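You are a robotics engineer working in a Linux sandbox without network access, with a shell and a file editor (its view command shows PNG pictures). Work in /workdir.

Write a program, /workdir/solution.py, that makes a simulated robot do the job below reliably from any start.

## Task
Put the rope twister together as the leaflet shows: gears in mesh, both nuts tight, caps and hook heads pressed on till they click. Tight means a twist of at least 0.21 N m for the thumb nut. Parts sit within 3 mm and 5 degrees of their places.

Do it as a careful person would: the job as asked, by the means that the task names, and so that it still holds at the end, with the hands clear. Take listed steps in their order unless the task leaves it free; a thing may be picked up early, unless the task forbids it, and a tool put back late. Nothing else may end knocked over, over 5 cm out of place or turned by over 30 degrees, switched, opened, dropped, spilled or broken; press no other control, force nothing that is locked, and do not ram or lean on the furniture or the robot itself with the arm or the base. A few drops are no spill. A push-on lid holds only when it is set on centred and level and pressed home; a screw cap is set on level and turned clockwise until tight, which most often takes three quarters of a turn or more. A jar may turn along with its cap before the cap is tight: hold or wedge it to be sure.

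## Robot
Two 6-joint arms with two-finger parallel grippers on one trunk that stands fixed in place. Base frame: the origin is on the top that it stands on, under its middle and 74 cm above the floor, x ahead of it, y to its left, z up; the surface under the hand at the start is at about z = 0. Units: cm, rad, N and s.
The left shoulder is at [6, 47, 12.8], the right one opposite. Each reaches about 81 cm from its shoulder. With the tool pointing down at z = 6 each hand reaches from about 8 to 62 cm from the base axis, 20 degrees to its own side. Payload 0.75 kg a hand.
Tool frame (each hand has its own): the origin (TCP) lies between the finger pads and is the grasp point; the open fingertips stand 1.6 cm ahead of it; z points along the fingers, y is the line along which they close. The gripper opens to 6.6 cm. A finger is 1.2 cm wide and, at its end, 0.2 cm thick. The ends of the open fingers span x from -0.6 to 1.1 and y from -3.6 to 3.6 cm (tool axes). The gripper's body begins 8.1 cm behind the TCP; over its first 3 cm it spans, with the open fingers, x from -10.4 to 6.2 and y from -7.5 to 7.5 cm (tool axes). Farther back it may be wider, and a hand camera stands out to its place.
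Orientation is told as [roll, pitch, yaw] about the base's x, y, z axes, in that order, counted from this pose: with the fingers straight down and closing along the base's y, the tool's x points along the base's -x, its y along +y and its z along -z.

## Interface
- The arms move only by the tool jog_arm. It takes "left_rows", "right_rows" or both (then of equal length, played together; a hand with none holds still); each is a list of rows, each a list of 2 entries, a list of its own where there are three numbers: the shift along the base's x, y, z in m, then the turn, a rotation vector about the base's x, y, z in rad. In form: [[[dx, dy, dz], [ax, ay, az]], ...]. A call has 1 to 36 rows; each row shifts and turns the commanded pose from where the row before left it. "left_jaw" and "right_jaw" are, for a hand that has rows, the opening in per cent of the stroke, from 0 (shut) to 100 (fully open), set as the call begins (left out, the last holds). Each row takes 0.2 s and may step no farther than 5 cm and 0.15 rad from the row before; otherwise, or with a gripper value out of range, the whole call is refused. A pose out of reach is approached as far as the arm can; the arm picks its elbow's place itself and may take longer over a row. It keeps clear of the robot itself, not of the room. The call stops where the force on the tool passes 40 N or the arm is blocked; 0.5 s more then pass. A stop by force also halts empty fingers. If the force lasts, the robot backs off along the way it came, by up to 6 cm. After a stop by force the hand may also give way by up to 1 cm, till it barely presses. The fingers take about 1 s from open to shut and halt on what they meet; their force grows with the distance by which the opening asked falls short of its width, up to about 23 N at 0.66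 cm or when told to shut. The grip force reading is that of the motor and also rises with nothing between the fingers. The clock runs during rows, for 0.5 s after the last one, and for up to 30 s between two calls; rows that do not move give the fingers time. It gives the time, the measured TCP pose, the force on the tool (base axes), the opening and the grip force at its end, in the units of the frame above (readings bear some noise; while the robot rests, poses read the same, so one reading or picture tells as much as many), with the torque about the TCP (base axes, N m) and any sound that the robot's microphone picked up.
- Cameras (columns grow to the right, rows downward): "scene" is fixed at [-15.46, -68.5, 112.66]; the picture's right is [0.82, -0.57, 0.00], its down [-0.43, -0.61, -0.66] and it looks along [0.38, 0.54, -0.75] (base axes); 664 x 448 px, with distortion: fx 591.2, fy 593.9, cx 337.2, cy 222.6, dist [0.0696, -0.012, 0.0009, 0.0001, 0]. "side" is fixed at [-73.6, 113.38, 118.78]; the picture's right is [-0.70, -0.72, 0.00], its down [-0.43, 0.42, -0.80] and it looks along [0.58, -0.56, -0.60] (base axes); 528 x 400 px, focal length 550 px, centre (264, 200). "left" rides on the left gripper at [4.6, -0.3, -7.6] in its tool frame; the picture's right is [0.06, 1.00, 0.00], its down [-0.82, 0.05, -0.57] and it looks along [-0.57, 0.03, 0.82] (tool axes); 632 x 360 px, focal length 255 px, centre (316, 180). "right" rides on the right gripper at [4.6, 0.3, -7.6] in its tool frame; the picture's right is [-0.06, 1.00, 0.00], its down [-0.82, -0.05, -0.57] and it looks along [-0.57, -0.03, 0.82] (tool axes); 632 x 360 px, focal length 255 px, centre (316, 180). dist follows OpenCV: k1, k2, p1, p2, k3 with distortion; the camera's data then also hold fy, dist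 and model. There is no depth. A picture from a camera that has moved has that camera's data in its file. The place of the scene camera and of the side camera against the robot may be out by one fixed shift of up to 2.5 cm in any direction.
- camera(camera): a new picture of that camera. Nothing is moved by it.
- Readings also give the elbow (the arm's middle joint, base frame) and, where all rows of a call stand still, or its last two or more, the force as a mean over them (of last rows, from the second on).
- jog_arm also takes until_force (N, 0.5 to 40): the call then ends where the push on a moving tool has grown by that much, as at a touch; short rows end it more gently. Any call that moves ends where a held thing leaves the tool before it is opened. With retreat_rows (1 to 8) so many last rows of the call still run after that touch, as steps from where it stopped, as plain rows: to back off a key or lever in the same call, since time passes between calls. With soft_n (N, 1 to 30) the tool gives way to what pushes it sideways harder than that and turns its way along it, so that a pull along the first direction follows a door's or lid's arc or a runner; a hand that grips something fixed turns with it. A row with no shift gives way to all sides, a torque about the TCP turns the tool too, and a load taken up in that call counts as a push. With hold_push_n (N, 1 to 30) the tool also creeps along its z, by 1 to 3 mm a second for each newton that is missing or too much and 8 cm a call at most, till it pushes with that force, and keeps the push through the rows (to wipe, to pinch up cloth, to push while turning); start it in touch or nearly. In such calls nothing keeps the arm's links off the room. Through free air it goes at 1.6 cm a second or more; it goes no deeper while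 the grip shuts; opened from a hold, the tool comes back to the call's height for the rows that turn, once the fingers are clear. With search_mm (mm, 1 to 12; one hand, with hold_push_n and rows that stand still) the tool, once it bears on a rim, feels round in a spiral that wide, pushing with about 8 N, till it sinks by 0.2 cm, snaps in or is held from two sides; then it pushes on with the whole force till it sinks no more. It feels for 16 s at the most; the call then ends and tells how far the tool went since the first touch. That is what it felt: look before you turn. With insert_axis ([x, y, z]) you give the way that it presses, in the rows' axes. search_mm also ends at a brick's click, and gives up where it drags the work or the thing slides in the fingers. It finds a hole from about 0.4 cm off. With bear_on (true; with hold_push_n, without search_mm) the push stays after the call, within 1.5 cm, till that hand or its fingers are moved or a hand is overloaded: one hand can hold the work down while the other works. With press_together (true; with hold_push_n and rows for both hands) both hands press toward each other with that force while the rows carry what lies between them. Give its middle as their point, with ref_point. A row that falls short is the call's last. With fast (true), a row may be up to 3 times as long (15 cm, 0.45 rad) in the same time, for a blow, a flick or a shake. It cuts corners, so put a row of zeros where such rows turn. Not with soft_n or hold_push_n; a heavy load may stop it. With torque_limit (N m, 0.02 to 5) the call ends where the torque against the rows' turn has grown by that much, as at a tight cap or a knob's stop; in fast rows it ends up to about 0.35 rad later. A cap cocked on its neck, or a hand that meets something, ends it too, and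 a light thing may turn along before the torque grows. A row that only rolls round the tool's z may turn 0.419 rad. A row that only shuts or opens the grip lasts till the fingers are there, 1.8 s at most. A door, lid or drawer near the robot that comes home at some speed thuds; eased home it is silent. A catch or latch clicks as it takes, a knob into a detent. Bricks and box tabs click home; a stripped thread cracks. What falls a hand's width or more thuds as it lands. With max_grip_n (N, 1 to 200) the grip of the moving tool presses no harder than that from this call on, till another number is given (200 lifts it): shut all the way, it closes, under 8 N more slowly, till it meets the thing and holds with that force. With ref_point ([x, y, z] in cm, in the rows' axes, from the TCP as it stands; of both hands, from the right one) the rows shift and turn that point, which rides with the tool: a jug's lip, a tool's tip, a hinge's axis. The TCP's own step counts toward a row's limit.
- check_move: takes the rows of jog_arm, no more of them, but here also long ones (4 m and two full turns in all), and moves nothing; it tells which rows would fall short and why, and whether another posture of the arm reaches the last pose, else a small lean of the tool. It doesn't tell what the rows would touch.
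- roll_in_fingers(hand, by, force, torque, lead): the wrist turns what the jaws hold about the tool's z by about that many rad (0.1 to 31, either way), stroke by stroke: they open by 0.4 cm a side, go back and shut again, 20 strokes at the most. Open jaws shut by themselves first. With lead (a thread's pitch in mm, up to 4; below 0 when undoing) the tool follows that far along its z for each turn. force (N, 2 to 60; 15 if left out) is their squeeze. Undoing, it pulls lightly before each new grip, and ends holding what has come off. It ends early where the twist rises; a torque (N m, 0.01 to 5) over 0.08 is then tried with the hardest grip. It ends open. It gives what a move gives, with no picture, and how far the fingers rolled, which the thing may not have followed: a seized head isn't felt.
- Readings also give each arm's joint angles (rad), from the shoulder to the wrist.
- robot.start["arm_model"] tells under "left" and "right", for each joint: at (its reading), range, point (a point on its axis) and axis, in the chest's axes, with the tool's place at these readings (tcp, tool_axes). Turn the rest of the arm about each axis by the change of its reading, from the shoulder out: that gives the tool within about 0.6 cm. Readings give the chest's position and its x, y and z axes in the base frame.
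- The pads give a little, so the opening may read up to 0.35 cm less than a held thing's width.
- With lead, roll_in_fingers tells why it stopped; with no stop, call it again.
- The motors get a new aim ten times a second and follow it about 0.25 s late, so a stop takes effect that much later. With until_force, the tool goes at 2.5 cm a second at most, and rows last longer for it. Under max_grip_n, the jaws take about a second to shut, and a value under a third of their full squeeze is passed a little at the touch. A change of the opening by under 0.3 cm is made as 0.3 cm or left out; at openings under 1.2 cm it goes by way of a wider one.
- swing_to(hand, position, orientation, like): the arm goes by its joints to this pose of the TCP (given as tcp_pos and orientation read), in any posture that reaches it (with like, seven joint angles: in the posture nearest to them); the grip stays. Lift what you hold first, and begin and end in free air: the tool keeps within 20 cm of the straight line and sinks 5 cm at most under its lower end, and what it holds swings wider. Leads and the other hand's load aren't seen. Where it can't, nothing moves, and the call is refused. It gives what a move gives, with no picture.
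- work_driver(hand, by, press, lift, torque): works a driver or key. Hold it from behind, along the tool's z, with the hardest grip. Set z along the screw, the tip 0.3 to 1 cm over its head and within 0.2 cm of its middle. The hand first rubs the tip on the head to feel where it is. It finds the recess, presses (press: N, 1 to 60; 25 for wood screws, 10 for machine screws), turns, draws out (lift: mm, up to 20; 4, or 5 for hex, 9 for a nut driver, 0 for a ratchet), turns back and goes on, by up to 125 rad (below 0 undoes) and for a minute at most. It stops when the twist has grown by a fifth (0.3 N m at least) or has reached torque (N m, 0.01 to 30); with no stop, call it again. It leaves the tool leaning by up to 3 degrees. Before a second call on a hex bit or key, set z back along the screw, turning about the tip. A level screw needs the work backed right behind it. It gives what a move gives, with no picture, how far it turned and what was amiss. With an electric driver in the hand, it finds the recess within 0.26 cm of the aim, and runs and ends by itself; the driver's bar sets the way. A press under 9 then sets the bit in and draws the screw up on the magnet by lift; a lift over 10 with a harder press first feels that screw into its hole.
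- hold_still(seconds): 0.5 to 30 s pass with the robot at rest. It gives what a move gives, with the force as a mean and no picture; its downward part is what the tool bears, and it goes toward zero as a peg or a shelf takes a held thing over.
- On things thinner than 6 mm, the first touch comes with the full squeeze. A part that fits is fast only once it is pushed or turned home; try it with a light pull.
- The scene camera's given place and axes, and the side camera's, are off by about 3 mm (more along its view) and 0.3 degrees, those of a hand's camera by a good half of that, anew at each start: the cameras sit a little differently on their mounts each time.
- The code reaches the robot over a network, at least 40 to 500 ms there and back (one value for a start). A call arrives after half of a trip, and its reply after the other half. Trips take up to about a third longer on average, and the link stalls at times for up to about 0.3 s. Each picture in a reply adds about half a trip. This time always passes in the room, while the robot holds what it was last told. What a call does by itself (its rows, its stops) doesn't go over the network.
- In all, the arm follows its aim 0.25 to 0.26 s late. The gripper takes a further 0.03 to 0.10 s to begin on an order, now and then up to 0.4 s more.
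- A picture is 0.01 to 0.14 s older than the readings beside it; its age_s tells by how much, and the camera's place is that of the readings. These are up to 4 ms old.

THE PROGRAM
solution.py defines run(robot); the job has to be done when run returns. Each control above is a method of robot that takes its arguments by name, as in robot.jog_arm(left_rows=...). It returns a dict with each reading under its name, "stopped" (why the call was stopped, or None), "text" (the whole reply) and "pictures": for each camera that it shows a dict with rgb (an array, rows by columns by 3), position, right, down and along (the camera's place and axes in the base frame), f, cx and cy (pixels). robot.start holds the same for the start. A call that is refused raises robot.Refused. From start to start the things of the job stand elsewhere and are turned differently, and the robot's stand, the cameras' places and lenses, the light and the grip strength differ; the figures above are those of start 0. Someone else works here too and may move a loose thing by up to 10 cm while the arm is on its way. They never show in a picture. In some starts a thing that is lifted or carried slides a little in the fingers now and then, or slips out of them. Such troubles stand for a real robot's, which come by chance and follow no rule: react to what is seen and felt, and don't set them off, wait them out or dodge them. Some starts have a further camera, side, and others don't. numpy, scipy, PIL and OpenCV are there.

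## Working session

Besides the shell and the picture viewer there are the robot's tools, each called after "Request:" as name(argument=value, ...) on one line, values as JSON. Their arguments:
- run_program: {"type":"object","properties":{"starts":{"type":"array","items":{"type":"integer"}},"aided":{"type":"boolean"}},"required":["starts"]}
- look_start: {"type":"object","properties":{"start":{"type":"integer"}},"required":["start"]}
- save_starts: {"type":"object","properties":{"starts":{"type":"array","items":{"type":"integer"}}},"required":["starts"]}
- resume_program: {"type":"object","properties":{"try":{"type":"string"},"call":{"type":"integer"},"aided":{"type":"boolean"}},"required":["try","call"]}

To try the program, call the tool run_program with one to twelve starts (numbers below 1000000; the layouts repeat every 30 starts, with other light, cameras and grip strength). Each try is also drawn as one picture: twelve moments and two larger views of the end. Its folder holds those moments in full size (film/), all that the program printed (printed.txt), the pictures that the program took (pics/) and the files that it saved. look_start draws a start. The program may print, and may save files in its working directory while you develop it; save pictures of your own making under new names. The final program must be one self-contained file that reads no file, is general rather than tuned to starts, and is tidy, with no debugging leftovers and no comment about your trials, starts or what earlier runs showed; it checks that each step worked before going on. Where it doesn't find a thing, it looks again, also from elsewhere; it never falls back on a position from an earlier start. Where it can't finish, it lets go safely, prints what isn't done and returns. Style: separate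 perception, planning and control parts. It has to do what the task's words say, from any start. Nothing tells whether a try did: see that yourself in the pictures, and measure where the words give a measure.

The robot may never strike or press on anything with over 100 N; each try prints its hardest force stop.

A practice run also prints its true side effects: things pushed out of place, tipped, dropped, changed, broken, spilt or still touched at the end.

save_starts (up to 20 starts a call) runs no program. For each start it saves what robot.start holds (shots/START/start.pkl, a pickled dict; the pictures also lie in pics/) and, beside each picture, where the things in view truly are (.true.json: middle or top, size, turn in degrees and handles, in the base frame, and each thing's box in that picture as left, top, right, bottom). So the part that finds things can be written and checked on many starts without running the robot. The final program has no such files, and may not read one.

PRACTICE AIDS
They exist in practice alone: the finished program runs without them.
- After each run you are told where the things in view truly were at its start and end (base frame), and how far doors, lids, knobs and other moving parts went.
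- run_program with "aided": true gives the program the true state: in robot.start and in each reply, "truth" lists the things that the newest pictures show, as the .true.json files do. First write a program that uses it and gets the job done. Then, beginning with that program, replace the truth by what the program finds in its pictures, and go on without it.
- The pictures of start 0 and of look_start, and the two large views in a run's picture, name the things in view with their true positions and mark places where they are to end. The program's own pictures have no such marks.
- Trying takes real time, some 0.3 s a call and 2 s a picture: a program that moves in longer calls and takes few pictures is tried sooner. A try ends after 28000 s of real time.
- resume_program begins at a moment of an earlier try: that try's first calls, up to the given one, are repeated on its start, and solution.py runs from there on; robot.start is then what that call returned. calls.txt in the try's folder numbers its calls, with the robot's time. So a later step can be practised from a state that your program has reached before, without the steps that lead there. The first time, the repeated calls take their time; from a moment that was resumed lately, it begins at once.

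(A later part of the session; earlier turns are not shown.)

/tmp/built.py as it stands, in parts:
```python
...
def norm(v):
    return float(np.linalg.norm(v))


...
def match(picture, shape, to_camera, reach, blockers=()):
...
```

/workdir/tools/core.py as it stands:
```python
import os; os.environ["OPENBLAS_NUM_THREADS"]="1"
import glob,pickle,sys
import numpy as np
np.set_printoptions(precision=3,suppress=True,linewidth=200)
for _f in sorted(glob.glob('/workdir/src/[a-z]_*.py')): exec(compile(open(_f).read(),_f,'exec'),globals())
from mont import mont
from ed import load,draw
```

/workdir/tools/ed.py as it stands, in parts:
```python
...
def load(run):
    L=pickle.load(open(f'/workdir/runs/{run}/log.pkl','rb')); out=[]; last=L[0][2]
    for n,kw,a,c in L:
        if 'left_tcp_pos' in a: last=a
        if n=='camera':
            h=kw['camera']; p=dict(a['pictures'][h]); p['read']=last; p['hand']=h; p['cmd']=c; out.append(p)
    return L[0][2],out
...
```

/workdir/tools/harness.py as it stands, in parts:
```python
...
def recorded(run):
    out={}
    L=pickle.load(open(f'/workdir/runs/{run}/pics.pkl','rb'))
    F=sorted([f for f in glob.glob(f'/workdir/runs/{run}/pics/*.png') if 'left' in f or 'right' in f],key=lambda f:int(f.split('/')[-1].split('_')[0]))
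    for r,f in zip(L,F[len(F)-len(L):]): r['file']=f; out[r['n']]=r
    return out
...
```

View /tmp/a.png

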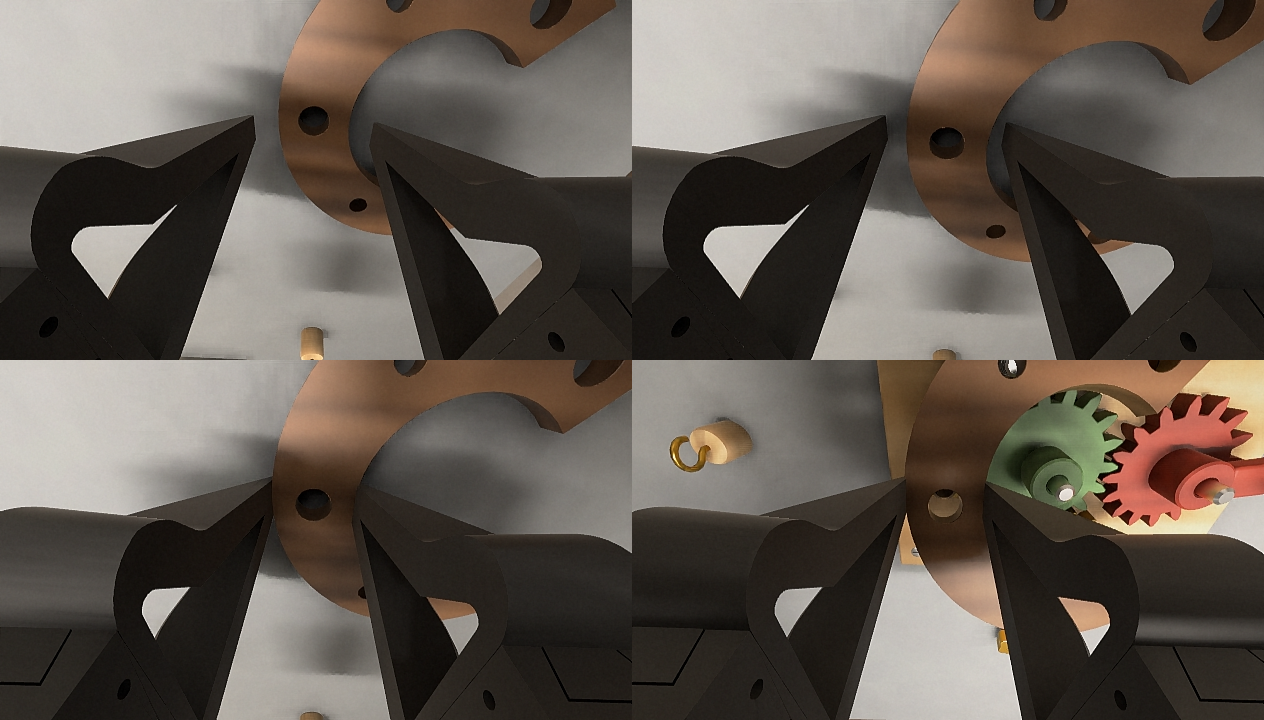

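```bash
cd /workdir; cat > /tmp/t.py <<'E'
import re,glob
for run in sorted(glob.glob('runs/026_*')):
    kind=None
    for l in open(run+'/log.txt'):
        if l.startswith('PICK'): kind=l[5:15]; k=0
        m=re.match(r'  follow (\w+) ([\d.]+) \((\S+) (\S+) (\S+)\|(\S+) (\S+) (\S+)\)',l)
        if m:
            v=list(map(float,m.groups()[2:])); k+=1
            if max(map(abs,v[:3]))>1.5 or max(map(abs,v[3:]))>35 or m[1]!='True' or float(m[2])<0.8: print(run[-7:],kind,k,l.strip()[7:150])
E
python3 /tmp/t.py; sed -n 116,124p runs/026_start4/log.txt | cut -c1-200;  sed -n 114,122p runs/026_start10/log.txt | cut -c1-200; grep STOCK runs/026_start{4,10}/log.txt | cut -c1-260; grep -h -B1 'pinched' runs/026_*/log.txt | grep -o 'op [23]\.[0-9]*' | sort | uniq -c | tail -22 | tr '\n' ' '
```

```text
start10 small gear 3 True 1.04 (0.2 0.1 1.9|-2 -1 54) [34.10 17.49 3.22] yaw 70 tilt 0.1 TRUE [33.8, 17.2, 5.2] yaw 159.0 tilt 1
start11 spacer lef 2 True 0.79 (0.0 -0.0 -0.0|4 0 -0) [38.82 18.23 5.56] yaw -180 tilt 0.1 TRUE [39.0, 17.3, 6.1] yaw -7.0 tilt 1
start11 spacer lef 1 True 0.98 (-0.7 0.1 2.0|0 5 1) [19.84 25.65 4.15] yaw 33 tilt 0.6 TRUE [20.3, 25.1, 4.8] yaw 102.0 tilt 1
start12 spacer lef 1 True 0.84 (0.2 0.0 0.3|3 91 -0) [29.56 17.11 6.28] yaw -15 tilt 6.1 TRUE [29.9, 17.3, 6.8] yaw -76.0 tilt 1
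start12 spacer lef 2 True 0.81 (-0.9 0.1 2.5|-2 11 0) [29.81 17.20 5.38] yaw -15 tilt 0.8 TRUE [30.0, 17.4, 6.1] yaw -76.0 tilt 5
start12 thumb nut  1 True 0.95 (0.3 0.3 0.5|-26 48 -17) [30.00 17.23 6.30] yaw -74 tilt 1.4 TRUE [30.3, 17.4, 7.2] yaw -2.0 tilt 2
_start3 centre gea 1 True 0.87 (-6.3 0.2 -0.5|-11 -315 -1) [30.14 19.55 7.15] yaw 44 tilt 17.2 TRUE [29.3, 19.7, 8.7] yaw -76.0 tilt 17
_start3 axle cap l 1 True 1.10 (-0.1 -0.0 0.6|1 36 0) [30.29 20.11 7.35] yaw 30 tilt 1.9 TRUE [29.5, 19.7, 8.2] yaw -177.0 tilt 1
_start3 hook head  1 True 0.75 (-0.1 -0.0 0.9|5 12 -1) [25.76 17.36 7.24] yaw -60 tilt 2.1 TRUE [25.1, 17.0, 9.3] yaw -102.0 tilt 1
_start4 small gear 3 True 1.01 (0.1 0.0 1.3|-1 -2 -51) [29.83 12.50 3.29] yaw 57 tilt 0.3 TRUE [29.9, 12.2, 5.3] yaw 12.0 tilt 0
_start4 thumb nut  1 True 1.03 (-0.1 -0.0 0.9|1 38 16) [39.02 18.18 5.36] yaw -136 tilt 0.7 TRUE [39.1, 17.6, 6.3] yaw -66.0 tilt 3
_start4 thumb nut  1 True 0.94 (0.3 -0.1 0.7|3 75 -2) [20.47 1.30 4.96] yaw 20 tilt 3.1 TRUE [20.5, 1.0, 5.8] yaw -54.0 tilt 1
_start7 small gear 6 True 0.91 (1.4 0.2 -0.2|-7 66 27) [38.22 11.42 4.42] yaw 68 tilt 4.1 TRUE [38.9, 12.1, 6.4] yaw -21.0 tilt 4
_start7 thumb nut  1 True 1.06 (0.3 0.2 -0.1|-5 38 5) [38.44 16.72 5.17] yaw -120 tilt 1.1 TRUE [39.0, 17.4, 6.1] yaw 97.0 tilt 3
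_start7 thumb nut  1 True 0.98 (0.5 -0.1 -0.3|11 47 17) [21.38 0.23 5.18] yaw 89 tilt 1.8 TRUE [22.2, 0.7, 6.0] yaw -54.0 tilt 1
_start7 axle cap l 3 True 0.79 (0.1 0.0 -0.1|-2 2 0) [33.89 14.14 6.72] yaw -0 tilt 0.3 TRUE [34.4, 14.8, 7.5] yaw 124.0 tilt 1
_start8 spacer lef 1 True 0.85 (0.1 -0.0 0.0|-3 73 1) [39.25 18.30 5.65] yaw -105 tilt 3.2 TRUE [39.0, 17.2, 6.2] yaw 84.0 tilt 2
_start8 spacer lef 1 True 0.75 (0.1 -0.0 -0.2|1 6 1) [20.95 24.59 4.54] yaw 34 tilt 0.8 TRUE [20.8, 23.9, 5.2] yaw -138.0 tilt 1
_start8 spacer lef 1 True 0.92 (0.1 -0.0 0.4|-2 77 2) [30.23 18.12 6.07] yaw 60 tilt 4.6 TRUE [29.9, 17.2, 6.7] yaw -112.0 tilt 0
_start8 axle cap l 2 True 0.70 (1.6 -0.1 -4.4|1 -18 1) [34.74 15.78 7.15] yaw 30 tilt 1.1 TRUE [34.5, 14.7, 7.5] yaw 148.0 tilt 0
_start8 axle cap l 3 True 0.74 (-1.2 0.0 3.6|0 18 1) [34.86 15.84 6.28] yaw 30 tilt 1.3 TRUE [34.5, 14.8, 7.0] yaw 148.0 tilt 2
_start9 spacer lef 3 True 0.96 (-1.1 0.0 0.8|-1 -74 0) [28.90 16.30 6.55] yaw -60 tilt 4.0 TRUE [29.9, 17.3, 7.3] yaw -131.0 tilt 4
_start9 horseshoe  1 True 0.70 (-0.4 -0.8 6.1|38 -266 -48) [33.64 13.53 6.15] yaw 91 tilt 16.4 TRUE [34.8, 15.7, 6.7] yaw -85.0 tilt 16
_start9 horseshoe  2 True 0.92 (1.6 0.0 -0.6|12 97 -53) [33.53 13.48 6.25] yaw 91 tilt 5.1 TRUE [34.4, 15.6, 6.8] yaw -87.0 tilt 5
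_start9 hook head  1 True 0.80 (2.7 -0.3 -4.5|14 -260 15) [38.97 10.75 8.19] yaw -166 tilt 15.1 TRUE [38.8, 12.1, 6.2] yaw 128.0 tilt 0
_start9 hook head  2 True 0.57 (3.0 -1.6 15.6|12 38 17) [38.65 10.96 5.45] yaw -166 tilt 3.1 TRUE [38.4, 11.9, 6.3] yaw 125.0 tilt 14
_start9 hook head  3 True 0.51 (0.7 -0.3 5.8|-10 93 5) [37.36 11.10 4.07] yaw -165 tilt 3.9 TRUE [38.9, 12.4, 7.5] yaw 103.0 tilt 78
_start9 hook head  4 True 1.10 (16.2 4.0 16.6|-36 377 -32) [39.86 10.77 4.64] yaw -162 tilt 21.7 TRUE [39.8, 12.1, 9.5] yaw 105.0 tilt 81
_start9 hook head  3 True 0.97 (-1.6 0.0 -1.9|4 -156 0) [37.80 10.63 7.47] yaw -45 tilt 8.9 TRUE [39.2, 12.2, 9.6] yaw -33.0 tilt 9
_start9 hook head  4 True 0.96 (1.2 -0.1 -3.0|-0 -10 4) [37.98 10.87 6.77] yaw -45 tilt 0.5 TRUE [39.0, 12.2, 8.5] yaw -33.0 tilt 0
_start9 hook head  7 True 1.05 (-1.7 -0.3 0.9|7 -108 21) [37.73 10.71 6.10] yaw -46 tilt 6.4 TRUE [39.0, 12.1, 8.1] yaw -33.0 tilt 6
_start9 hook head  9 True 0.76 (-0.5 0.3 2.3|-10 -6 -28) [38.17 10.74 7.03] yaw -44 tilt 1.3 TRUE [39.4, 12.3, 9.5] yaw -31.0 tilt 11
_start9 hook head  10 True 0.78 (0.4 0.2 0.0|-9 27 -20) [38.08 10.78 6.35] yaw -44 tilt 1.7 TRUE [39.3, 12.3, 8.9] yaw -33.0 tilt 11
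_start9 hook head  11 True 0.78 (-0.9 -0.1 0.2|6 -44 13) [37.87 10.74 6.29] yaw -46 tilt 2.4 TRUE [39.3, 12.2, 8.8] yaw -34.0 tilt 12
_start9 hook head  12 True 0.75 (0.5 0.5 -1.2|-12 -24 -39) [38.07 10.82 6.49] yaw -43 tilt 1.9 TRUE [39.3, 12.3, 8.9] yaw -33.0 tilt 10
_start9 hook head  13 True 0.89 (0.8 -0.1 -2.4|1 -89 7) [38.25 10.78 6.59] yaw -45 tilt 5.1 TRUE [39.5, 12.2, 8.7] yaw -35.0 tilt 9
_start9 hook head  14 True 0.61 (1.0 -0.2 -2.4|-2 2 -5) [37.99 10.69 6.61] yaw -45 tilt 0.2 TRUE [39.0, 12.0, 8.5] yaw -35.0 tilt 4
_start9 hook head  15 True 1.10 (-1.7 0.0 14.7|-1 189 7) [38.05 11.04 5.86] yaw -46 tilt 10.8 TRUE [39.0, 12.3, 9.2] yaw -33.0 tilt 15
_start9 hook head  16 True 0.97 (2.6 0.2 -2.0|-8 79 -12) [38.04 10.99 6.54] yaw -45 tilt 4.6 TRUE [39.4, 12.4, 9.6] yaw -34.0 tilt 26
_start9 hook head  17 True 0.78 (-0.7 0.0 0.4|-4 -27 -2) [37.80 10.81 6.43] yaw -45 tilt 1.6 TRUE [39.5, 12.4, 9.5] yaw -36.0 tilt 31
_start9 hook head  18 True 0.82 (0.2 -0.6 -4.8|16 -69 31) [37.60 10.73 6.74] yaw -46 tilt 4.2 TRUE [39.3, 12.3, 9.3] yaw -36.0 tilt 29
_start9 hook head  19 True 0.80 (2.2 0.3 -3.4|1 29 -6) [38.04 10.75 6.62] yaw -45 tilt 1.6 TRUE [39.4, 12.2, 8.9] yaw -34.0 tilt 25
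_start9 hook head  20 True 0.90 (-1.7 -0.3 1.6|22 -52 35) [37.65 10.82 6.29] yaw -47 tilt 3.4 TRUE [39.2, 12.3, 8.7] yaw -34.0 tilt 27
_start9 hook head  21 True 0.80 (1.8 -0.1 -0.3|-6 122 -5) [37.99 10.96 7.39] yaw -45 tilt 7.0 TRUE [38.7, 12.1, 9.9] yaw -28.0 tilt 5
_start9 hook head  22 True 0.75 (-0.3 0.2 -0.4|-9 -22 -9) [38.02 11.00 6.25] yaw -45 tilt 1.3 TRUE [39.1, 12.3, 8.9] yaw -29.0 tilt 12
_start9 hook head  23 True 0.73 (2.7 0.0 -1.4|-1 89 -2) [38.08 10.82 6.57] yaw -45 tilt 5.1 TRUE [38.9, 12.0, 9.0] yaw -29.0 tilt 11
_start9 hook head  24 True 0.73 (0.4 0.1 -1.4|-1 -7 1) [37.99 11.08 6.53] yaw -45 tilt 0.5 TRUE [38.9, 12.4, 8.8] yaw -30.0 tilt 16
_start9 hook head  25 True 0.75 (2.7 -0.1 -2.3|4 74 -3) [38.08 10.89 6.53] yaw -45 tilt 4.4 TRUE [38.8, 12.0, 8.6] yaw -29.0 tilt 16
_start9 hook head  26 True 0.80 (2.7 0.1 -2.4|5 66 6) [38.10 11.06 6.43] yaw -45 tilt 3.5 TRUE [38.7, 12.2, 8.3] yaw -30.0 tilt 20
_start9 hook head  27 True 0.69 (0.4 -0.2 0.7|-2 59 -13) [37.92 10.74 7.15] yaw -44 tilt 3.5 TRUE [38.0, 11.5, 9.3] yaw -28.0 tilt 1
_start9 hook head  28 True 0.63 (-0.2 -0.5 7.1|14 121 13) [37.90 10.67 5.84] yaw -46 tilt 7.0 TRUE [38.2, 11.5, 8.8] yaw -29.0 tilt 4
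_start9 hook head  29 True 0.71 (0.9 -0.0 -0.7|2 28 -2) [37.86 10.76 6.23] yaw -45 tilt 1.4 TRUE [38.4, 11.7, 9.2] yaw -28.0 tilt 11
_start9 hook head  30 True 0.79 (-0.3 0.1 1.7|0 21 5) [37.90 10.54 6.18] yaw -45 tilt 1.2 TRUE [38.6, 11.6, 9.3] yaw -29.0 tilt 13
# 106 t180 jog_ l 11 [-6.09 25.07 10.84]  -> [28.82, 38.8, 22.51] F [6.0, -2.2, 2.3] op 3.07  
# 107 t182 jog_ r 7 [  0.89  15.17 -11.35] {'right_jaw': 42.42} -> [30.64, -21.67, 10.45] F [-4.4, -5.9, -0.9] op 2.81  
  again True 0.91 [30.32 -20.83 -0.02] yaw 21 tilt 0.1 (-0.9 0.3 -0.2|-0 2 -0) TRUE [30.1, -21.2, 2.0] yaw 66.0 tilt 0
# 109 t186 jog_ r 10 [-0.29 -0.21 -4.89]  -> [30.59, -21.42, 5.98] F [0.5, 1.5, 3.4] op 2.81  
   miss (-0.3 1.0 -3.7|-15 7 -6) 0.64
  again False 0.05 [30.32 -20.83 -0.02] yaw 21 tilt 0.1 (0.0 0.0 0.0|0 0 0) TRUE [34.8, -12.7, 2.0] yaw 113.0 tilt 0
!! TROUBLE a part is not where it should be
# 111 t187 jog_ r 1 [0. 0. 0.]  -> [30.53, -21.47, 5.92] F [0.6, -0.1, 3.0] op 2.81  
# 112 t188 jog_ r 1 [0. 0. 0.] {'right_jaw': 55.45} -> [30.51, -21.47, 5.74] F [1.3, 1.9, 2.9] op 3.71  
  sight l (0.3 0.1 0.0|-0 1 1)
  again True 0.92 [15.30 9.03 -0.02] yaw 29 tilt 0.1 (1.0 0.7 -0.2|-1 1 -1) TRUE [15.1, 8.9, 2.0] yaw -107.0 tilt 0
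# 107 t181 jog_ l 10 [ 0.06  0.33 -5.02]  -> [15.25, 8.64, 6.56] F [-0.3, -0.8, 3.7] op 2.77  
   miss (1.4 -0.1 -0.7|-1 -17 -0) 0.69
  sight l (0.1 0.0 -0.1|0 1 0)
  again False 0.02 [15.30 9.03 -0.02] yaw 29 tilt 0.1 (0.0 0.0 0.0|0 0 0) TRUE [6.7, 8.3, 2.0] yaw -112.0 tilt 0
!! TROUBLE a part is not where it should be
# 109 t182 jog_ l 1 [ 0. -0.  0.]  -> [15.24, 8.66, 6.52] F [1.2, -0.7, 2.2] op 2.77  
# 110 t183 jog_ l 1 [0. 0. 0.] {'left_jaw': 54.85} -> [15.19, 8.71, 6.37] F [-0.5, 3.0, 0.6] op 3.67  
runs/026_start4/log.txt:STOCK missing {} leaflet [50.5 15.5] ce[21 35] sm[ 55 -21] sm[39 -5] sm[ 30 -21] cr[19 19] sp[22 11] sp[46 22] ho[38 36] th[29 -8] th[21  3] ax[48  3] ax[26 -3] ho[47 -6] ho[34 48] ho[25 45]
runs/026_start4/log.txt:STOCK missing {} leaflet [50.5 15.5] sm[ 55 -21] sm[ 35 -12] sm[39 -5] cr[19 19] sp[46 22] sp[22 11] ho[38 36] th[29 -8] th[21  3] ax[47  3] ax[26 -3] ho[34 47] ho[47 -6] ho[25 45]
runs/026_start10/log.txt:STOCK missing {} leaflet [46.5 18.5] ce[37 33] sm[10 18] sm[15  9] sm[24 -5] cr[ 14 -11] sp[19 44] sp[13 27] ho[38 48] th[ 45 -15] th[38 -6] ax[39  5] ax[ 33 -14] ho[36  0] ho[ 25 -14] ho[18 16]
runs/026_start10/log.txt:STOCK missing {} leaflet [46.5 18.5] sm[10 17] sm[7 8] sm[24 -5] cr[ 14 -11] sp[13 27] sp[19 44] ho[38 48] th[ 45 -15] th[38 -6] ax[ 33 -14] ax[39  5] ho[36  0] ho[18 16] ho[ 25 -14]
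      2 op 2.26       5 op 2.27       4 op 2.28       3 op 2.29       4 op 2.3       1 op 2.72       3 op 2.73       3 op 2.74       1 op 2.75       1 op 2.77       3 op 2.78       1 op 2.79       3 op 2.81       2 op 2.82       1 op 2.84       4 op 2.85       2 op 2.86       2 op 2.87 
```

```bash
cd /workdir; grep -n -A26 'PICK centre' runs/026_start3/log.txt | grep -v sight | cut -c1-170; cat > /tmp/t.py <<'E'
import sys,pickle,glob,re; sys.path.insert(0,'tools')
mv=pickle.load(open('runs/026_start3/moves.pkl','rb'))
for n,name,kw,a in mv:
    if 84<n<98: print(n,[(t['centre'],t['yaw'],t['tilt']) for t in a['truth'] if t['name']=='centre gear'], a['left_orientation'],a['left_grasp_force'])
for run in sorted(glob.glob('runs/026_*')):
    mv=pickle.load(open(run+'/moves.pkl','rb')); print(run[-7:],max(a['left_grasp_force'] for *_,a in mv),max(a['right_grasp_force'] for *_,a in mv),end='; ')
E
python3 /tmp/t.py
```

```text
76:PICK centre gear left [2.67 33.05 0.00] yaw 11 tilt 0.0 lean 0.00 cost 0.0 
77-# 83 t131 jog_ l 13 [-30.52   8.33  -9.75] {'left_jaw': 60.61} -> [2.3, 33.27, 10.15] F [-0.5, -7.1, 0.5] op 4.0  
78-  again True 0.90 [2.72 32.97 0.10] yaw 11 tilt 0.3 (0.5 -0.8 1.0|2 5 0) TRUE [2.2, 32.9, 1.7] yaw -110.0 tilt 0
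79-# 85 t134 jog_ l 10 [ 0.3   0.12 -4.29]  -> [2.55, 33.41, 6.08] F [1.7, 0.4, 4.9] op 4.0  
80-   miss (2.4 1.1 1.1|7 -6 2) 0.33
81-  again True 0.91 [2.73 32.90 0.10] yaw 11 tilt 0.2 (0.2 -0.7 -0.0|-3 -8 1) TRUE [2.2, 32.9, 1.7] yaw -110.0 tilt 0
82-# 87 t137 jog_ l 11 [-0.23 -0.17 -0.12]  -> [2.29, 33.38, 5.9] F [0.7, 0.6, 6.0] op 4.0  
83-   miss (-0.4 1.3 -0.6|0 -3 4) 0.33
84-# 88 t139 jog_ l 5 [ 0.06  0.03 -2.74]  -> [2.28, 33.41, 3.25] F [1.1, 0.1, 5.3] op 4.0  
85-   descended (-1.0 2.0 1.1|2 -2 -1) 0.30
86-# 90 t140 jog_ l 1 [0. 0. 0.] {'left_jaw': 0.0} -> [2.29, 33.34, 3.17] F [1.3, -3.6, 8.3] op 2.27  
87-  pinched (-1.1 0.6 0.1|0 2 -2)
88-  load 244 [ 0.24 -0.01  3.25] bias (-0.0 -0.0 0.0|2 -0 1)
89-# 92 t142 jog_ l 5 [-0.39 -0.47  4.83]  -> [2.16, 33.44, 7.19] F [0.3, -1.7, -7.2] op 2.27  
90-# 93 t145 jog_ l 12 [ 27.36 -13.35   5.36]  -> [29.07, 19.64, 12.71] F [-6.1, 5.9, -3.1] op 2.27  
91-# 94 t148 jog_ l 10 [-0.07  0.18 -3.02]  -> [29.34, 19.81, 10.26] F [1.1, -0.4, 3.9] op 2.27  
92-   miss (-1.9 -0.2 -6.0|11 15 -4) 0.67
94-  follow True 0.87 (-6.3 0.2 -0.5|-11 -315 -1) [30.14 19.55 7.15] yaw 44 tilt 17.2 TRUE [29.3, 19.7, 8.7] yaw -76.0 tilt 17
95-# 96 t152 jog_ l 13 [ 0.3  -0.31 -0.47]  -> [29.67, 19.52, 9.75] F [0.3, -1.3, 3.7] op 2.27  
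96-   miss (0.5 0.1 -0.7|-1 -1 3) 0.75
98-  follow True 0.83 (-0.0 -0.1 0.1|4 -1 0) [30.24 20.16 6.63] yaw 45 tilt 0.2 TRUE [29.6, 19.8, 8.3] yaw -76.0 tilt 0
99-  lined (0, 0) (0.4 0.1 -0.7|-3 2 4)
100-# 98 t153 jog_ l 4 [-0.01  0.03 -1.22]  -> [29.65, 19.49, 8.58] F [1.7, -1.3, 3.3] op 2.27  
101-# 99 t156 jog_ l 10 [-0.03  0.07 -3.13]  -> [29.62, 19.56, 5.49] F [1.8, -2.1, 3.8] op 2.27  
102-# 100 t157 jog_ l 3 [-0.01  0.02 -0.85]  -> [29.61, 19.5, 4.95] F [1.0, -3.4, 18.8] op 2.27  
85 [([2.2, 32.9, 1.7], -110.0, 0)] [-0.022, 0.033, -1.841] 0.1
87 [([2.2, 32.9, 1.7], -110.0, 0)] [-0.014, 0.026, -1.838] 0.0
88 [([2.2, 32.9, 1.7], -110.0, 0)] [-0.013, 0.028, -1.839] 0.0
90 [([2.1, 32.9, 1.7], -110.0, 0)] [-0.012, 0.025, -1.84] 27.8
92 [([2.0, 32.9, 5.7], -110.0, 18)] [-0.023, 0.028, -1.843] 28.3
93 [([29.0, 19.5, 11.2], -76.0, 18)] [-0.044, 0.012, -1.26] 28.1
94 [([29.3, 19.7, 8.7], -76.0, 17)] [-0.038, 0.026, -1.258] 28.0
96 [([29.6, 19.8, 8.3], -76.0, 0)] [-0.023, 0.328, -1.259] 28.1
start10 33.6 33.3; start11 34.0 33.5; start12 33.8 34.0; _start3 28.9 28.4; _start4 25.8 26.0; _start5 33.8 33.6; _start6 33.9 33.3; _start7 25.0 24.7; _start8 25.7 25.7; _start9 26.1 25.7; 
```

```bash
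cd /workdir; for r in 022_start3 025_start3; do grep -A20 'PICK centre' runs/$r/log.txt | grep 'follow\|PICK' | head -2| cut -c1-170; done; cat > /tmp/t.py <<'E'
import sys,pickle,glob,re; sys.path.insert(0,'tools')
import numpy as np
# in-hand changes by truth: after each closing grip followed by a rise
for run in sorted(glob.glob('runs/02[256]_*')):
    try: mv=pickle.load(open(run+'/moves.pkl','rb'))
    except Exception: continue
    for i,(n,name,kw,a) in enumerate(mv[:-3]):
        for h in ('left','right'):
            if kw.get(h+'_jaw')==0 and a[h+'_opening']>0.9 and mv[i+1][3][h+'_tcp_pos'][2]>a[h+'_tcp_pos'][2]+2:
                p=np.array(a[h+'_tcp_pos'][:2]); T=[t for t in a['truth'] if 'centre' in t]
                t=min(T,key=lambda t:np.linalg.norm(np.array(t['centre'][:2])-p)-(3 if t['name'].startswith('horse') else 0))
                s=''; bad=False
                for j in (0,1,2):
                    b=mv[i+j][3]; p=np.array(b[h+'_tcp_pos']); c=[u for u in b['truth'] if u['name']==t['name']]
                    u=min(c,key=lambda u:np.linalg.norm(np.array(u['centre'])-p)); dz=u['centre'][2]-p[2]
                    if j==0: dz0=dz
                    s+=' | dz %.1f tilt %s'%(dz-dz0,u.get('tilt')); bad|=abs(dz-dz0)>.45 or u.get('tilt',0)>5
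                if bad: print(run[5:],n,h,t['name'],t['centre'],s)
E
python3 /tmp/t.py
```

```text
PICK centre gear left [2.81 32.91 0.00] yaw 11 tilt 0.0 lean 0.00 cost 0.0 
  follow True 0.85 (-4.5 0.0 -0.0|-5 -221 4) [29.89 19.61 7.25] yaw 30 tilt 12.5 TRUE [29.2, 19.6, 8.9] yaw -90.0 tilt 13
PICK centre gear left [2.78 32.96 0.00] yaw 11 tilt 0.0 lean 0.00 cost 0.0 
  follow True 0.83 (-6.4 0.0 -0.1|-5 -334 -0) [30.71 20.17 7.16] yaw 119 tilt 19.1 TRUE [29.4, 19.8, 8.7] yaw -1.0 tilt 19
025_start3 90 left centre gear [2.1, 33.0, 1.7]  | dz 0.0 tilt 0 | dz -0.0 tilt 19 | dz -0.1 tilt 19
026_start3 90 left centre gear [2.1, 32.9, 1.7]  | dz 0.0 tilt 0 | dz -0.0 tilt 18 | dz -0.0 tilt 18
026_start9 312 left horseshoe plate [22.2, 43.2, 0.6]  | dz 0.0 tilt 1 | dz -0.4 tilt 14 | dz -0.9 tilt 34
```

```bash
cd /workdir; cat > /tmp/t.py <<'E'
import sys; sys.path.insert(0,'tools')
from harness import *
rec=recorded('026_start3')
ims=[cv2.imread(rec[n]['file']) for n in (84,91)]
sc=cv2.imread(glob.glob('shots/3/pics/*scene.png')[0]); sd=glob.glob('shots/3/pics/*side.png')
print(sc.shape,sd)
a=cv2.resize(sc[60:240,60:376],None,fx=2,fy=2,interpolation=cv2.INTER_CUBIC)
sc9=cv2.imread(glob.glob('shots/9/pics/*scene.png')[0]); b=cv2.resize(sc9[60:240,60:376],None,fx=2,fy=2,interpolation=cv2.INTER_CUBIC)
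cv2.imwrite('/tmp/a.png',np.vstack([np.hstack(ims),np.hstack([a,b])]))
E
python3 /tmp/t.py
```

```text
(448, 664, 3) ['shots/3/pics/000_side.png']
```

View /tmp/a.png

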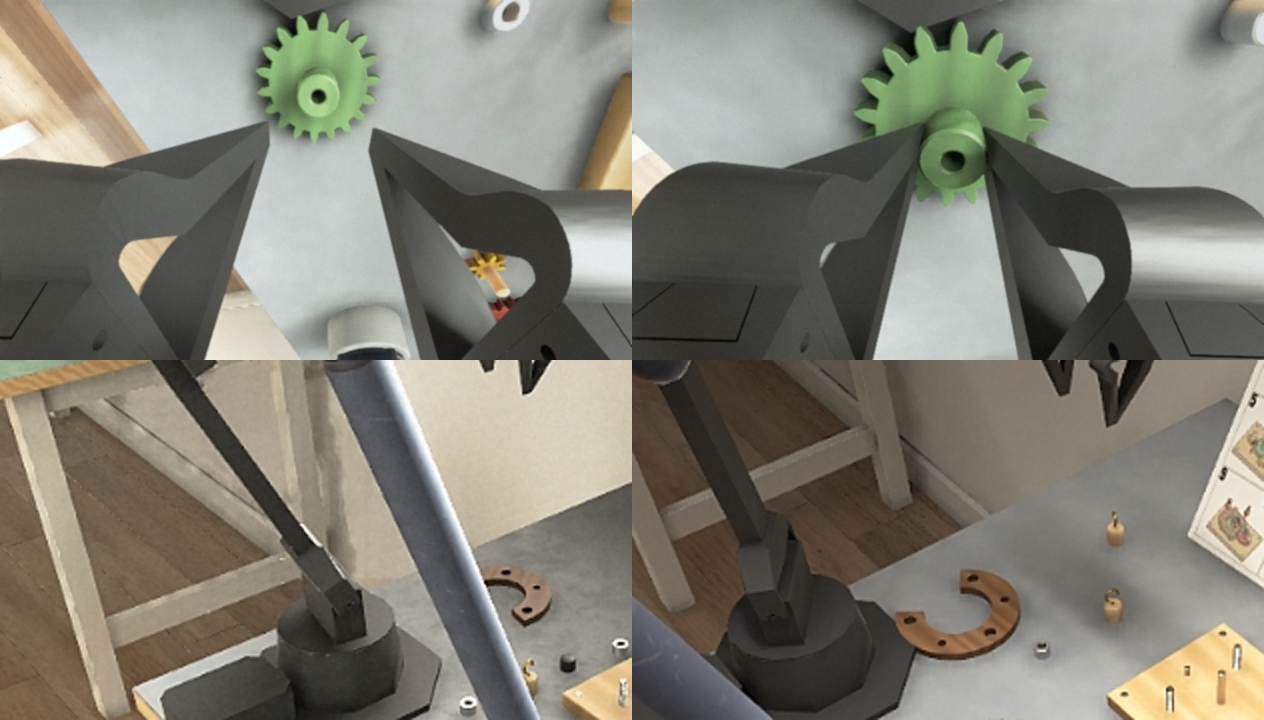

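```bash
cd /workdir; for s in 3 4 5 6 7 8 11 12; do echo -n "$s: "; grep '== checkpoint' runs/026_start$s/log.txt | awk '{printf "%d ", $3-p; p=$3}'; echo; done; grep -n 'passed its limit' runs/026_start{5,8,12}/log.txt | cut -c1-150; grep -h 'TIGHTEN\|INSPECT thumb' runs/026_start{4,5}/log.txt | cut -c1-100
```

```text
3: 82 23 20 22 41 24 21 25 21 116 110 23 44 34 55 29 
4: 82 23 87 41 44 24 21 44 22 205 132 24 41 31 34 51 
5: 82 30 27 42 40 42 23 31 23 149 209 27 21 35 31 39 
6: 82 25 24 42 45 22 25 25 25 83 93 22 41 38 41 51 
7: 82 23 34 40 40 29 24 25 23 95 89 45 40 37 34 52 
8: 82 22 40 44 42 22 22 79 24 73 102 25 41 31 33 56 
11: 82 28 42 46 44 26 22 39 21 71 98 43 41 34 35 32 
12: 82 22 21 42 42 32 23 23 20 80 106 42 38 53 34 41 
runs/026_start5/log.txt:983:# 605 t1057 jog_ l 11 [ 0.01 -0.   -0.  ]  -> [26.61, 16.81, 6.0] F [-2.5, 2.6, 0.3] op 4.5 stopped in row 9 (left hand): 
runs/026_start8/log.txt:772:# 512 t997 jog_ l 12 [0.07 0.06 0.03]  -> [25.44, 13.77, 5.72] F [1.1, -2.9, 0.4] op 4.49 stopped in row 3 (left hand): th
runs/026_start8/log.txt:1128:# 734 t1418 jog_ l 2 [ 0.    0.02 -0.5 ]  -> [29.96, 11.76, 8.25] F [-2.2, 1.8, 1.4] op 0.2 stopped in row 2 (left hand):
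runs/026_start12/log.txt:938:# 610 t1202 jog_ l 2 [-0.01  0.01 -0.5 ]  -> [39.31, 11.59, 8.64] F [-2.7, 2.5, 4.5] op 0.18 stopped in row 2 (left hand)
INSPECT thumb nut h 0.84 tilt 1.0 0.95 TRUE [39.0, 17.4, 5.6] yaw -8.0 tilt 0
TIGHTEN False
TIGHTEN False
TIGHTEN False
TIGHTEN False
TIGHTEN False
TIGHTEN False
INSPECT thumb nut h 0.10 tilt 0.6 0.96 TRUE [39.0, 17.3, 5.0] yaw -98.0 tilt 0
TIGHTEN False
TIGHTEN False
TIGHTEN True
INSPECT thumb nut h 0.10 tilt 0.9 0.94 TRUE [39.0, 17.3, 5.0] yaw -98.0 tilt 0
INSPECT thumb nut h 0.73 tilt 0.5 0.91 TRUE [30.0, 17.3, 5.6] yaw 163.0 tilt 0
TIGHTEN False
TIGHTEN False
TIGHTEN False
TIGHTEN True
INSPECT thumb nut h 0.17 tilt 0.5 0.94 TRUE [30.0, 17.3, 5.0] yaw 20.0 tilt 0
INSPECT thumb nut h 0.94 tilt 0.7 0.89 TRUE [39.0, 17.3, 5.6] yaw 24.0 tilt 0
TIGHTEN False
TIGHTEN False
TIGHTEN False
TIGHTEN False
TIGHTEN False
TIGHTEN False
TIGHTEN True
INSPECT thumb nut h 0.04 tilt 0.4 0.92 TRUE [39.0, 17.4, 5.0] yaw -44.0 tilt 0
INSPECT thumb nut h 0.72 tilt 0.3 0.82 TRUE [30.0, 17.3, 5.6] yaw 60.0 tilt 0
TIGHTEN True
INSPECT thumb nut h 0.64 tilt 0.2 0.87 TRUE [30.0, 17.3, 5.6] yaw -163.0 tilt 0
TIGHTEN False
TIGHTEN False
TIGHTEN False
TIGHTEN False
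TIGHTEN False
TIGHTEN False
TIGHTEN False
TIGHTEN True
INSPECT thumb nut h 0.12 tilt 0.7 0.95 TRUE [30.0, 17.3, 5.0] yaw -106.0 tilt 0
```

```bash
cd /workdir; awk '/filled 8/,/filled 9/' runs/026_start4/log.txt | grep 'roll\|TIGHT\|torque_limit' | sed 's/the torque grew.*//; s/jog_ l//; s/{.torque_limit.: 0.12}//; s/\[[-0-9. ]*\] *->/->/' | cut -c1-120 | awk '/roll/{printf " [%s %s %s %s]", $3,$5,$7,$9; next}{printf "\n%s", $0}' | cut -c1-420; echo; sed -n 1116,1129p runs/026_start8/log.txt | cut -c1-130
```

```text
# 405 t709  22 -> [38.92, 17.1, 6.04] F [5.1, -3.2, 10.5] op 2.67   [-2.77 0.02 2.67 -34] [2.79 0.03 4.47 8]
# 415 t730  28 -> [38.73, 17.24, 5.89] F [4.0, -2.6, 11.3] op 2.73   [-2.77 0.00 2.73 -28] [2.79 0.02 4.52 9]
# 421 t748  28 -> [38.66, 17.21, 5.92] F [4.0, -4.2, 9.8] op 2.73   [-2.77 0.03 2.73 -33] [2.79 0.02 4.55 7]
# 427 t764  28 -> [38.81, 17.15, 5.95] F [3.8, -2.5, 11.1] op 2.81   [-2.77 0.02 2.81 -32] [2.79 0.01 4.49 12]
# 433 t781  28 -> [38.83, 17.15, 5.99] F [4.9, -4.2, 9.6] op 2.73   [-2.77 0.00 2.73 -29] [2.80 0.01 4.52 3]
# 439 t798  28 -> [38.8, 17.17, 5.96] F [0.9, -2.4, 8.8] op 2.81   [-2.77 0.03 2.81 -28] [2.80 0.02 4.49 4]
# 445 t816  28 -> [38.85, 17.12, 5.85] F [3.8, -3.4, 9.5] op 2.73   [-2.78 0.11 2.73 -23] [2.79 0.02 4.55 7]
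# 451 t828  28 -> [38.86, 17.18, 6.2] F [-0.4, 1.0, -1.1] op 2.84 stopped in row 2 (left hand):  [2.74 0.17 2.84 0] [2.74 0.17 2.81 -38] [2.71 0.21 2.81 -38] [2.69 0.28 2.81 -43] [2.65 0.17 2.81 -38] [2.62 0.17 2.81 -35] [2.58 0.10 2.81 -25] [2.55 0.09 2.78 -20] [2.52 0.11 2.78 -26] [2.49 0.03 2.75 -22] [2.46 0.09 2.73 -24]
TIGHTEN False [2.81 0.03 4.55 -9]
# 466 t844  28 -> [38.85, 17.22, 6.21] F [-2.2, 1.5, 0.1] op 2.81 stopped in row 2 (left hand):  [2.79 0.21 2.81 0] [2.79 0.22 2.81 -31] [2.77 0.29 2.81 -43] [2.73 0.24 2.81 -33] [2.70 0.27 2.81 -37] [2.67 0.22 2.81 -36] [2.63 0.14 2.81 -25] [2.60 0.22 2.81 -25] [2.57 0.13 2.78 -20] [2.53 0.09 2.78 -19] [2.50 0.06 2.75 -13]
TIGHTEN False [2.81 0.02 4.47 -11]
# 481 t861  28 -> [38.83, 17.26, 6.21] F [-1.8, 1.6, -0.1] op 2.84 stopped in row 2 (left hand):  [2.79 0.16 2.84 0] [2.79 0.19 2.81 -36] [2.76 0.24 2.81 -36] [2.73 0.28 2.81 -35] [2.71 0.28 2.81 -42] [2.67 0.19 2.81 -37] [2.64 0.18 2.81 -36] [2.60 0.11 2.81 -24] [2.57 0.10 2.78 -22] [2.54 0.13 2.78 -28] [2.51 0.06 2.78 -22]
TIGHTEN False [2.81 0.00 4.47 -11]
# 496 t878  28 -> [38.83, 17.24, 6.18] F [-1.8, 1.2, -0.2] op 2.84 stopped in row 2 (left hand):  [2.78 0.14 2.84 0] [2.79 0.19 2.81 -39] [2.75 0.20 2.81 -35] [2.73 0.24 2.81 -40] [2.69 0.19 2.81 -30] [2.66 0.21 2.81 -35] [2.63 0.18 2.81 -31] [2.59 0.09 2.81 -22] [2.57 0.10 2.78 -29] [2.53 0.08 2.78 -19] [2.49 0.02 2.75 -16]
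TIGHTEN False [2.81 0.03 4.47 -10]
# 511 t895  28 -> [38.83, 17.25, 6.21] F [-0.9, 0.9, -0.6] op 2.84 stopped in row 2 (left hand):  [2.78 0.15 2.84 0] [2.79 0.18 2.81 -41] [2.76 0.24 2.81 -35] [2.74 0.29 2.81 -44] [2.70 0.22 2.81 -40] [2.66 0.18 2.81 -29] [2.64 0.19 2.81 -34] [2.61 0.18 2.81 -38] [2.57 0.11 2.81 -23] [2.54 0.08 2.78 -24] [2.50 0.02 2.78 -15]
TIGHTEN False [2.82 0.02 4.47 -17]
# 526 t911  28 -> [38.83, 17.26, 6.21] F [-2.5, 2.7, 0.5] op 2.81 stopped in row 2 (left hand):  [2.79 0.17 2.81 0] [2.79 0.23 2.81 -27] [2.77 0.27 2.81 -31] [2.74 0.28 2.81 -32] [2.70 0.27 2.81 -26] [2.68 0.24 2.81 -32] [2.63 0.23 2.81 -20] [2.61 0.18 2.81 -24] [2.57 0.12 2.81 -15] [2.55 0.08 2.78 -21] [2.51 0.00 2.78 -11]
TIGHTEN False [2.80 0.01 4.47 1]
# 547 t939  29 -> [38.75, 17.33, 6.0] F [-3.2, 3.7, -1.7] op 2.81 stopped in row 2 (left hand):  [2.79 0.13 2.81 0] [2.79 0.21 2.81 -31] [2.76 0.26 2.81 -27] [2.73 0.25 2.81 -25] [2.69 0.26 2.81 -22] [2.66 0.17 2.81 -18] [2.63 0.16 2.81 -19] [2.60 0.12 2.81 -17] [2.56 0.11 2.78 -13] [2.53 0.05 2.78 -8] [2.49 0.01 2.75 -3]
TIGHTEN False [2.80 0.03 4.47 -1]
# 564 t962  29 -> [38.85, 17.21, 5.98] F [0.5, 0.0, 0.2] op 2.81 stopped in row 2 (left hand):  [2.77 0.16 2.81 0] [2.77 0.22 2.81 -30] [2.75 0.29 2.81 -38] [2.72 0.19 2.81 -38] [2.69 0.26 2.81 -38] [2.65 0.13 2.81 -32] [2.62 0.12 2.81 -25] [2.59 0.20 2.81 -32] [2.55 0.10 2.78 -21] [2.53 0.13 2.78 -26] [2.49 0.02 2.75 -14]
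TIGHTEN False [2.81 0.03 4.55 -10]
# 579 t979  28 -> [38.85, 17.21, 5.94] F [0.7, -0.2, -0.4] op 2.81 stopped in row 2 (left hand):  [2.80 0.13 2.81 0] [2.80 0.20 2.81 -34] [2.78 0.29 2.81 -46] [2.74 0.29 2.81 -34] [2.70 0.21 2.81 -30] [2.68 0.17 2.81 -30] [2.64 0.17 2.81 -26] [2.61 0.14 2.81 -24] [2.58 0.16 2.81 -24] [2.54 0.06 2.78 -19] [2.51 0.04 2.78 -12]
TIGHTEN True

# 724 t1403 jog_ l 12 [-0.26  0.32  0.29]  -> [29.68, 11.8, 11.53] F [0.7, -1.2, 3.2] op 1.49  stops so far: 1, the hardest at 40 
   miss (-0.9 -0.3 0.6|-1 -6 -5) 0.76
# 725 t1406 jog_ l 12 [ 0.1   0.03 -0.06]  -> [29.85, 11.84, 11.54] F [0.8, -1.7, 3.4] op 1.49  stops so far: 1, the hardest at 40
   miss (0.7 0.1 0.7|-1 -1 -2) 0.76
# 726 t1409 jog_ l 7 [ 0.    0.08 -2.29]  -> [29.79, 11.96, 9.2] F [0.2, -0.4, 3.5] op 1.49  stops so far: 1, the hardest at 40 N
# 727 t1410 jog_ l 1 [0. 0. 0.] {'left_jaw': 0.0} -> [29.8, 11.99, 9.03] F [-1.2, 2.1, 3.5] op 0.2  stops so far: 1, the hardest a
# 728 t1411 jog_ l 2 [ 0.    0.02 -0.5 ]  -> [29.84, 11.97, 9.02] F [-0.4, 0.5, 11.5] op 0.2  stops so far: 1, the hardest at 40 N
# 729 t1412 jog_ l 2 [ 0.    0.02 -0.5 ]  -> [29.92, 11.82, 8.85] F [0.5, -0.5, 14.7] op 0.2  stops so far: 1, the hardest at 40 N
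# 730 t1413 jog_ l 2 [ 0.    0.02 -0.5 ]  -> [29.97, 11.7, 8.74] F [0.3, -1.1, 21.0] op 0.2  stops so far: 1, the hardest at 40 N
# 731 t1415 jog_ l 2 [ 0.    0.02 -0.5 ]  -> [29.99, 11.68, 8.65] F [0.1, -0.1, 25.8] op 0.2  stops so far: 1, the hardest at 40 N
# 732 t1416 jog_ l 2 [ 0.    0.02 -0.5 ]  -> [30.02, 11.7, 8.61] F [-1.3, 0.6, 32.4] op 0.2  stops so far: 1, the hardest at 40 N
# 733 t1417 jog_ l 2 [ 0.    0.02 -0.5 ]  -> [30.01, 11.7, 8.51] F [-2.0, 2.7, 37.3] op 0.2  stops so far: 1, the hardest at 40 N
# 734 t1418 jog_ l 2 [ 0.    0.02 -0.5 ]  -> [29.96, 11.76, 8.25] F [-2.2, 1.8, 1.4] op 0.2 stopped in row 2 (left hand): the forc
PRESS True [-2.2, 1.8, 1.4]
```

```bash
cd /workdir; cat > /tmp/t.py <<'E'
import sys,pickle,glob,re; sys.path.insert(0,'tools')
import numpy as np
for run in sorted(glob.glob('runs/026_*')):
    seq=[];on=False;out=[]
    for l in open(run+'/log.txt'):
        if 'torque grew' in l: on=True; seq=[]
        m=re.match(r'  roll J6 (\S+) twist (\S+) op (\S+)',l)
        if m and on: seq.append((float(m[1]),float(m[2]),float(m[3])))
        if l.startswith('TIGHTEN'):
            on=False; out.append('%s@%.1f:%s op%.2f'%(l[8],seq[0][0],' '.join('%02d'%round(100*s[1]) for s in seq),seq[0][2]))
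        if 'filled' in l and 'nut' in l: print(run[-7:],len(out),' | '.join(out[:2])); out=[]
mv=pickle.load(open('runs/026_start4/moves.pkl','rb'))
print([ (n,a['left_moment'][2]) for n,_,kw,a in mv if 405<=n<=466])
E
python3 /tmp/t.py
```

```text
start11 1 T@-2.2:20 22 32 24 31 43 41 op2.74
start11 1 T@0.4:17 15 23 27 24 29 28 27 26 31 29 op2.71
start12 1 T@2.5:19 17 25 24 30 33 36 36 op2.74
start12 2 F@1.6:15 16 17 12 11 07 10 19 23 24 27 op2.78 | T@2.8:04 30 42 45 op2.76
_start3 2 F@-1.5:12 10 17 09 17 22 21 15 21 18 23 op2.82 | T@1.8:23 05 26 25 33 31 39 38 op2.72
_start3 2 F@-1.4:14 10 14 15 20 17 21 21 27 18 28 op2.72 | T@-2.1:03 09 06 02 15 40 34 op2.78
_start4 9 F@2.7:17 17 21 28 17 17 10 09 11 03 09 op2.84 | F@2.8:21 22 29 24 27 22 14 22 13 09 06 op2.81
_start4 4 F@-2.3:11 07 07 09 05 07 07 06 06 10 07 op2.73 | F@1.7:20 17 15 21 17 12 15 16 17 15 17 op2.75
_start5 7 F@1.0:19 01 16 14 12 19 15 15 17 16 23 op2.63 | F@-0.8:12 11 23 18 25 18 19 27 22 32 21 op2.65
_start5 9 T@-1.0:20 13 23 29 31 45 37 op2.57 | F@1.1:19 13 18 21 10 15 10 17 07 17 19 op2.65
_start6 2 F@-2.0:16 17 21 27 23 22 22 20 16 09 10 op2.82 | T@2.7:34 06 25 29 37 41 op2.75
_start6 1 T@1.3:27 13 23 31 36 30 36 op2.72
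_start7 1 T@-1.6:16 12 15 21 21 28 28 27 33 31 30 op2.76
_start7 1 T@-2.4:13 19 26 27 33 33 39 45 op2.76
_start8 1 T@-2.3:28 21 27 36 36 op2.74
_start8 1 T@2.0:29 12 19 25 31 42 40 op2.77
_start9 2 F@1.5:14 14 06 17 12 13 17 21 20 19 22 op2.79 | T@2.8:16 18 25 27 31 30 37 41 op2.74
_start9 1 T@-2.5:19 17 17 26 29 29 29 41 35 op2.74
[(405, -0.01), (406, 0.02), (407, -0.05), (408, 0.01), (410, -0.01), (411, 0.03), (412, -0.04), (413, -0.01), (414, -0.05), (415, 0.01), (416, -0.07), (417, 0.01), (418, 0.02), (419, 0.03), (420, 0.0), (421, 0.04), (422, -0.02), (423, -0.02), (424, 0.02), (425, 0.02), (426, -0.02), (427, 0.03), (428, -0.06), (429, -0.01), (430, 0.01), (431, 0.04), (432, -0.02), (433, 0.01), (434, -0.05), (435, -0.01), (436, 0.01), (437, 0.01), (438, -0.03), (439, 0.04), (440, -0.01), (441, -0.01), (442, 0.02), (443, 0.05), (444, -0.02), (445, 0.11), (446, -0.06), (447, -0.02), (448, 0.02), (449, -0.01), (450, -0.01), (451, -0.17), (452, 0.17), (453, 0.21), (454, 0.28), (455, 0.17), (456, 0.17), (457, 0.1), (458, 0.09), (459, 0.11), (460, 0.03), (461, 0.09), (462, -0.1), (463, -0.05), (464, 0.03), (465, 0.02), (466, -0.21)]
```

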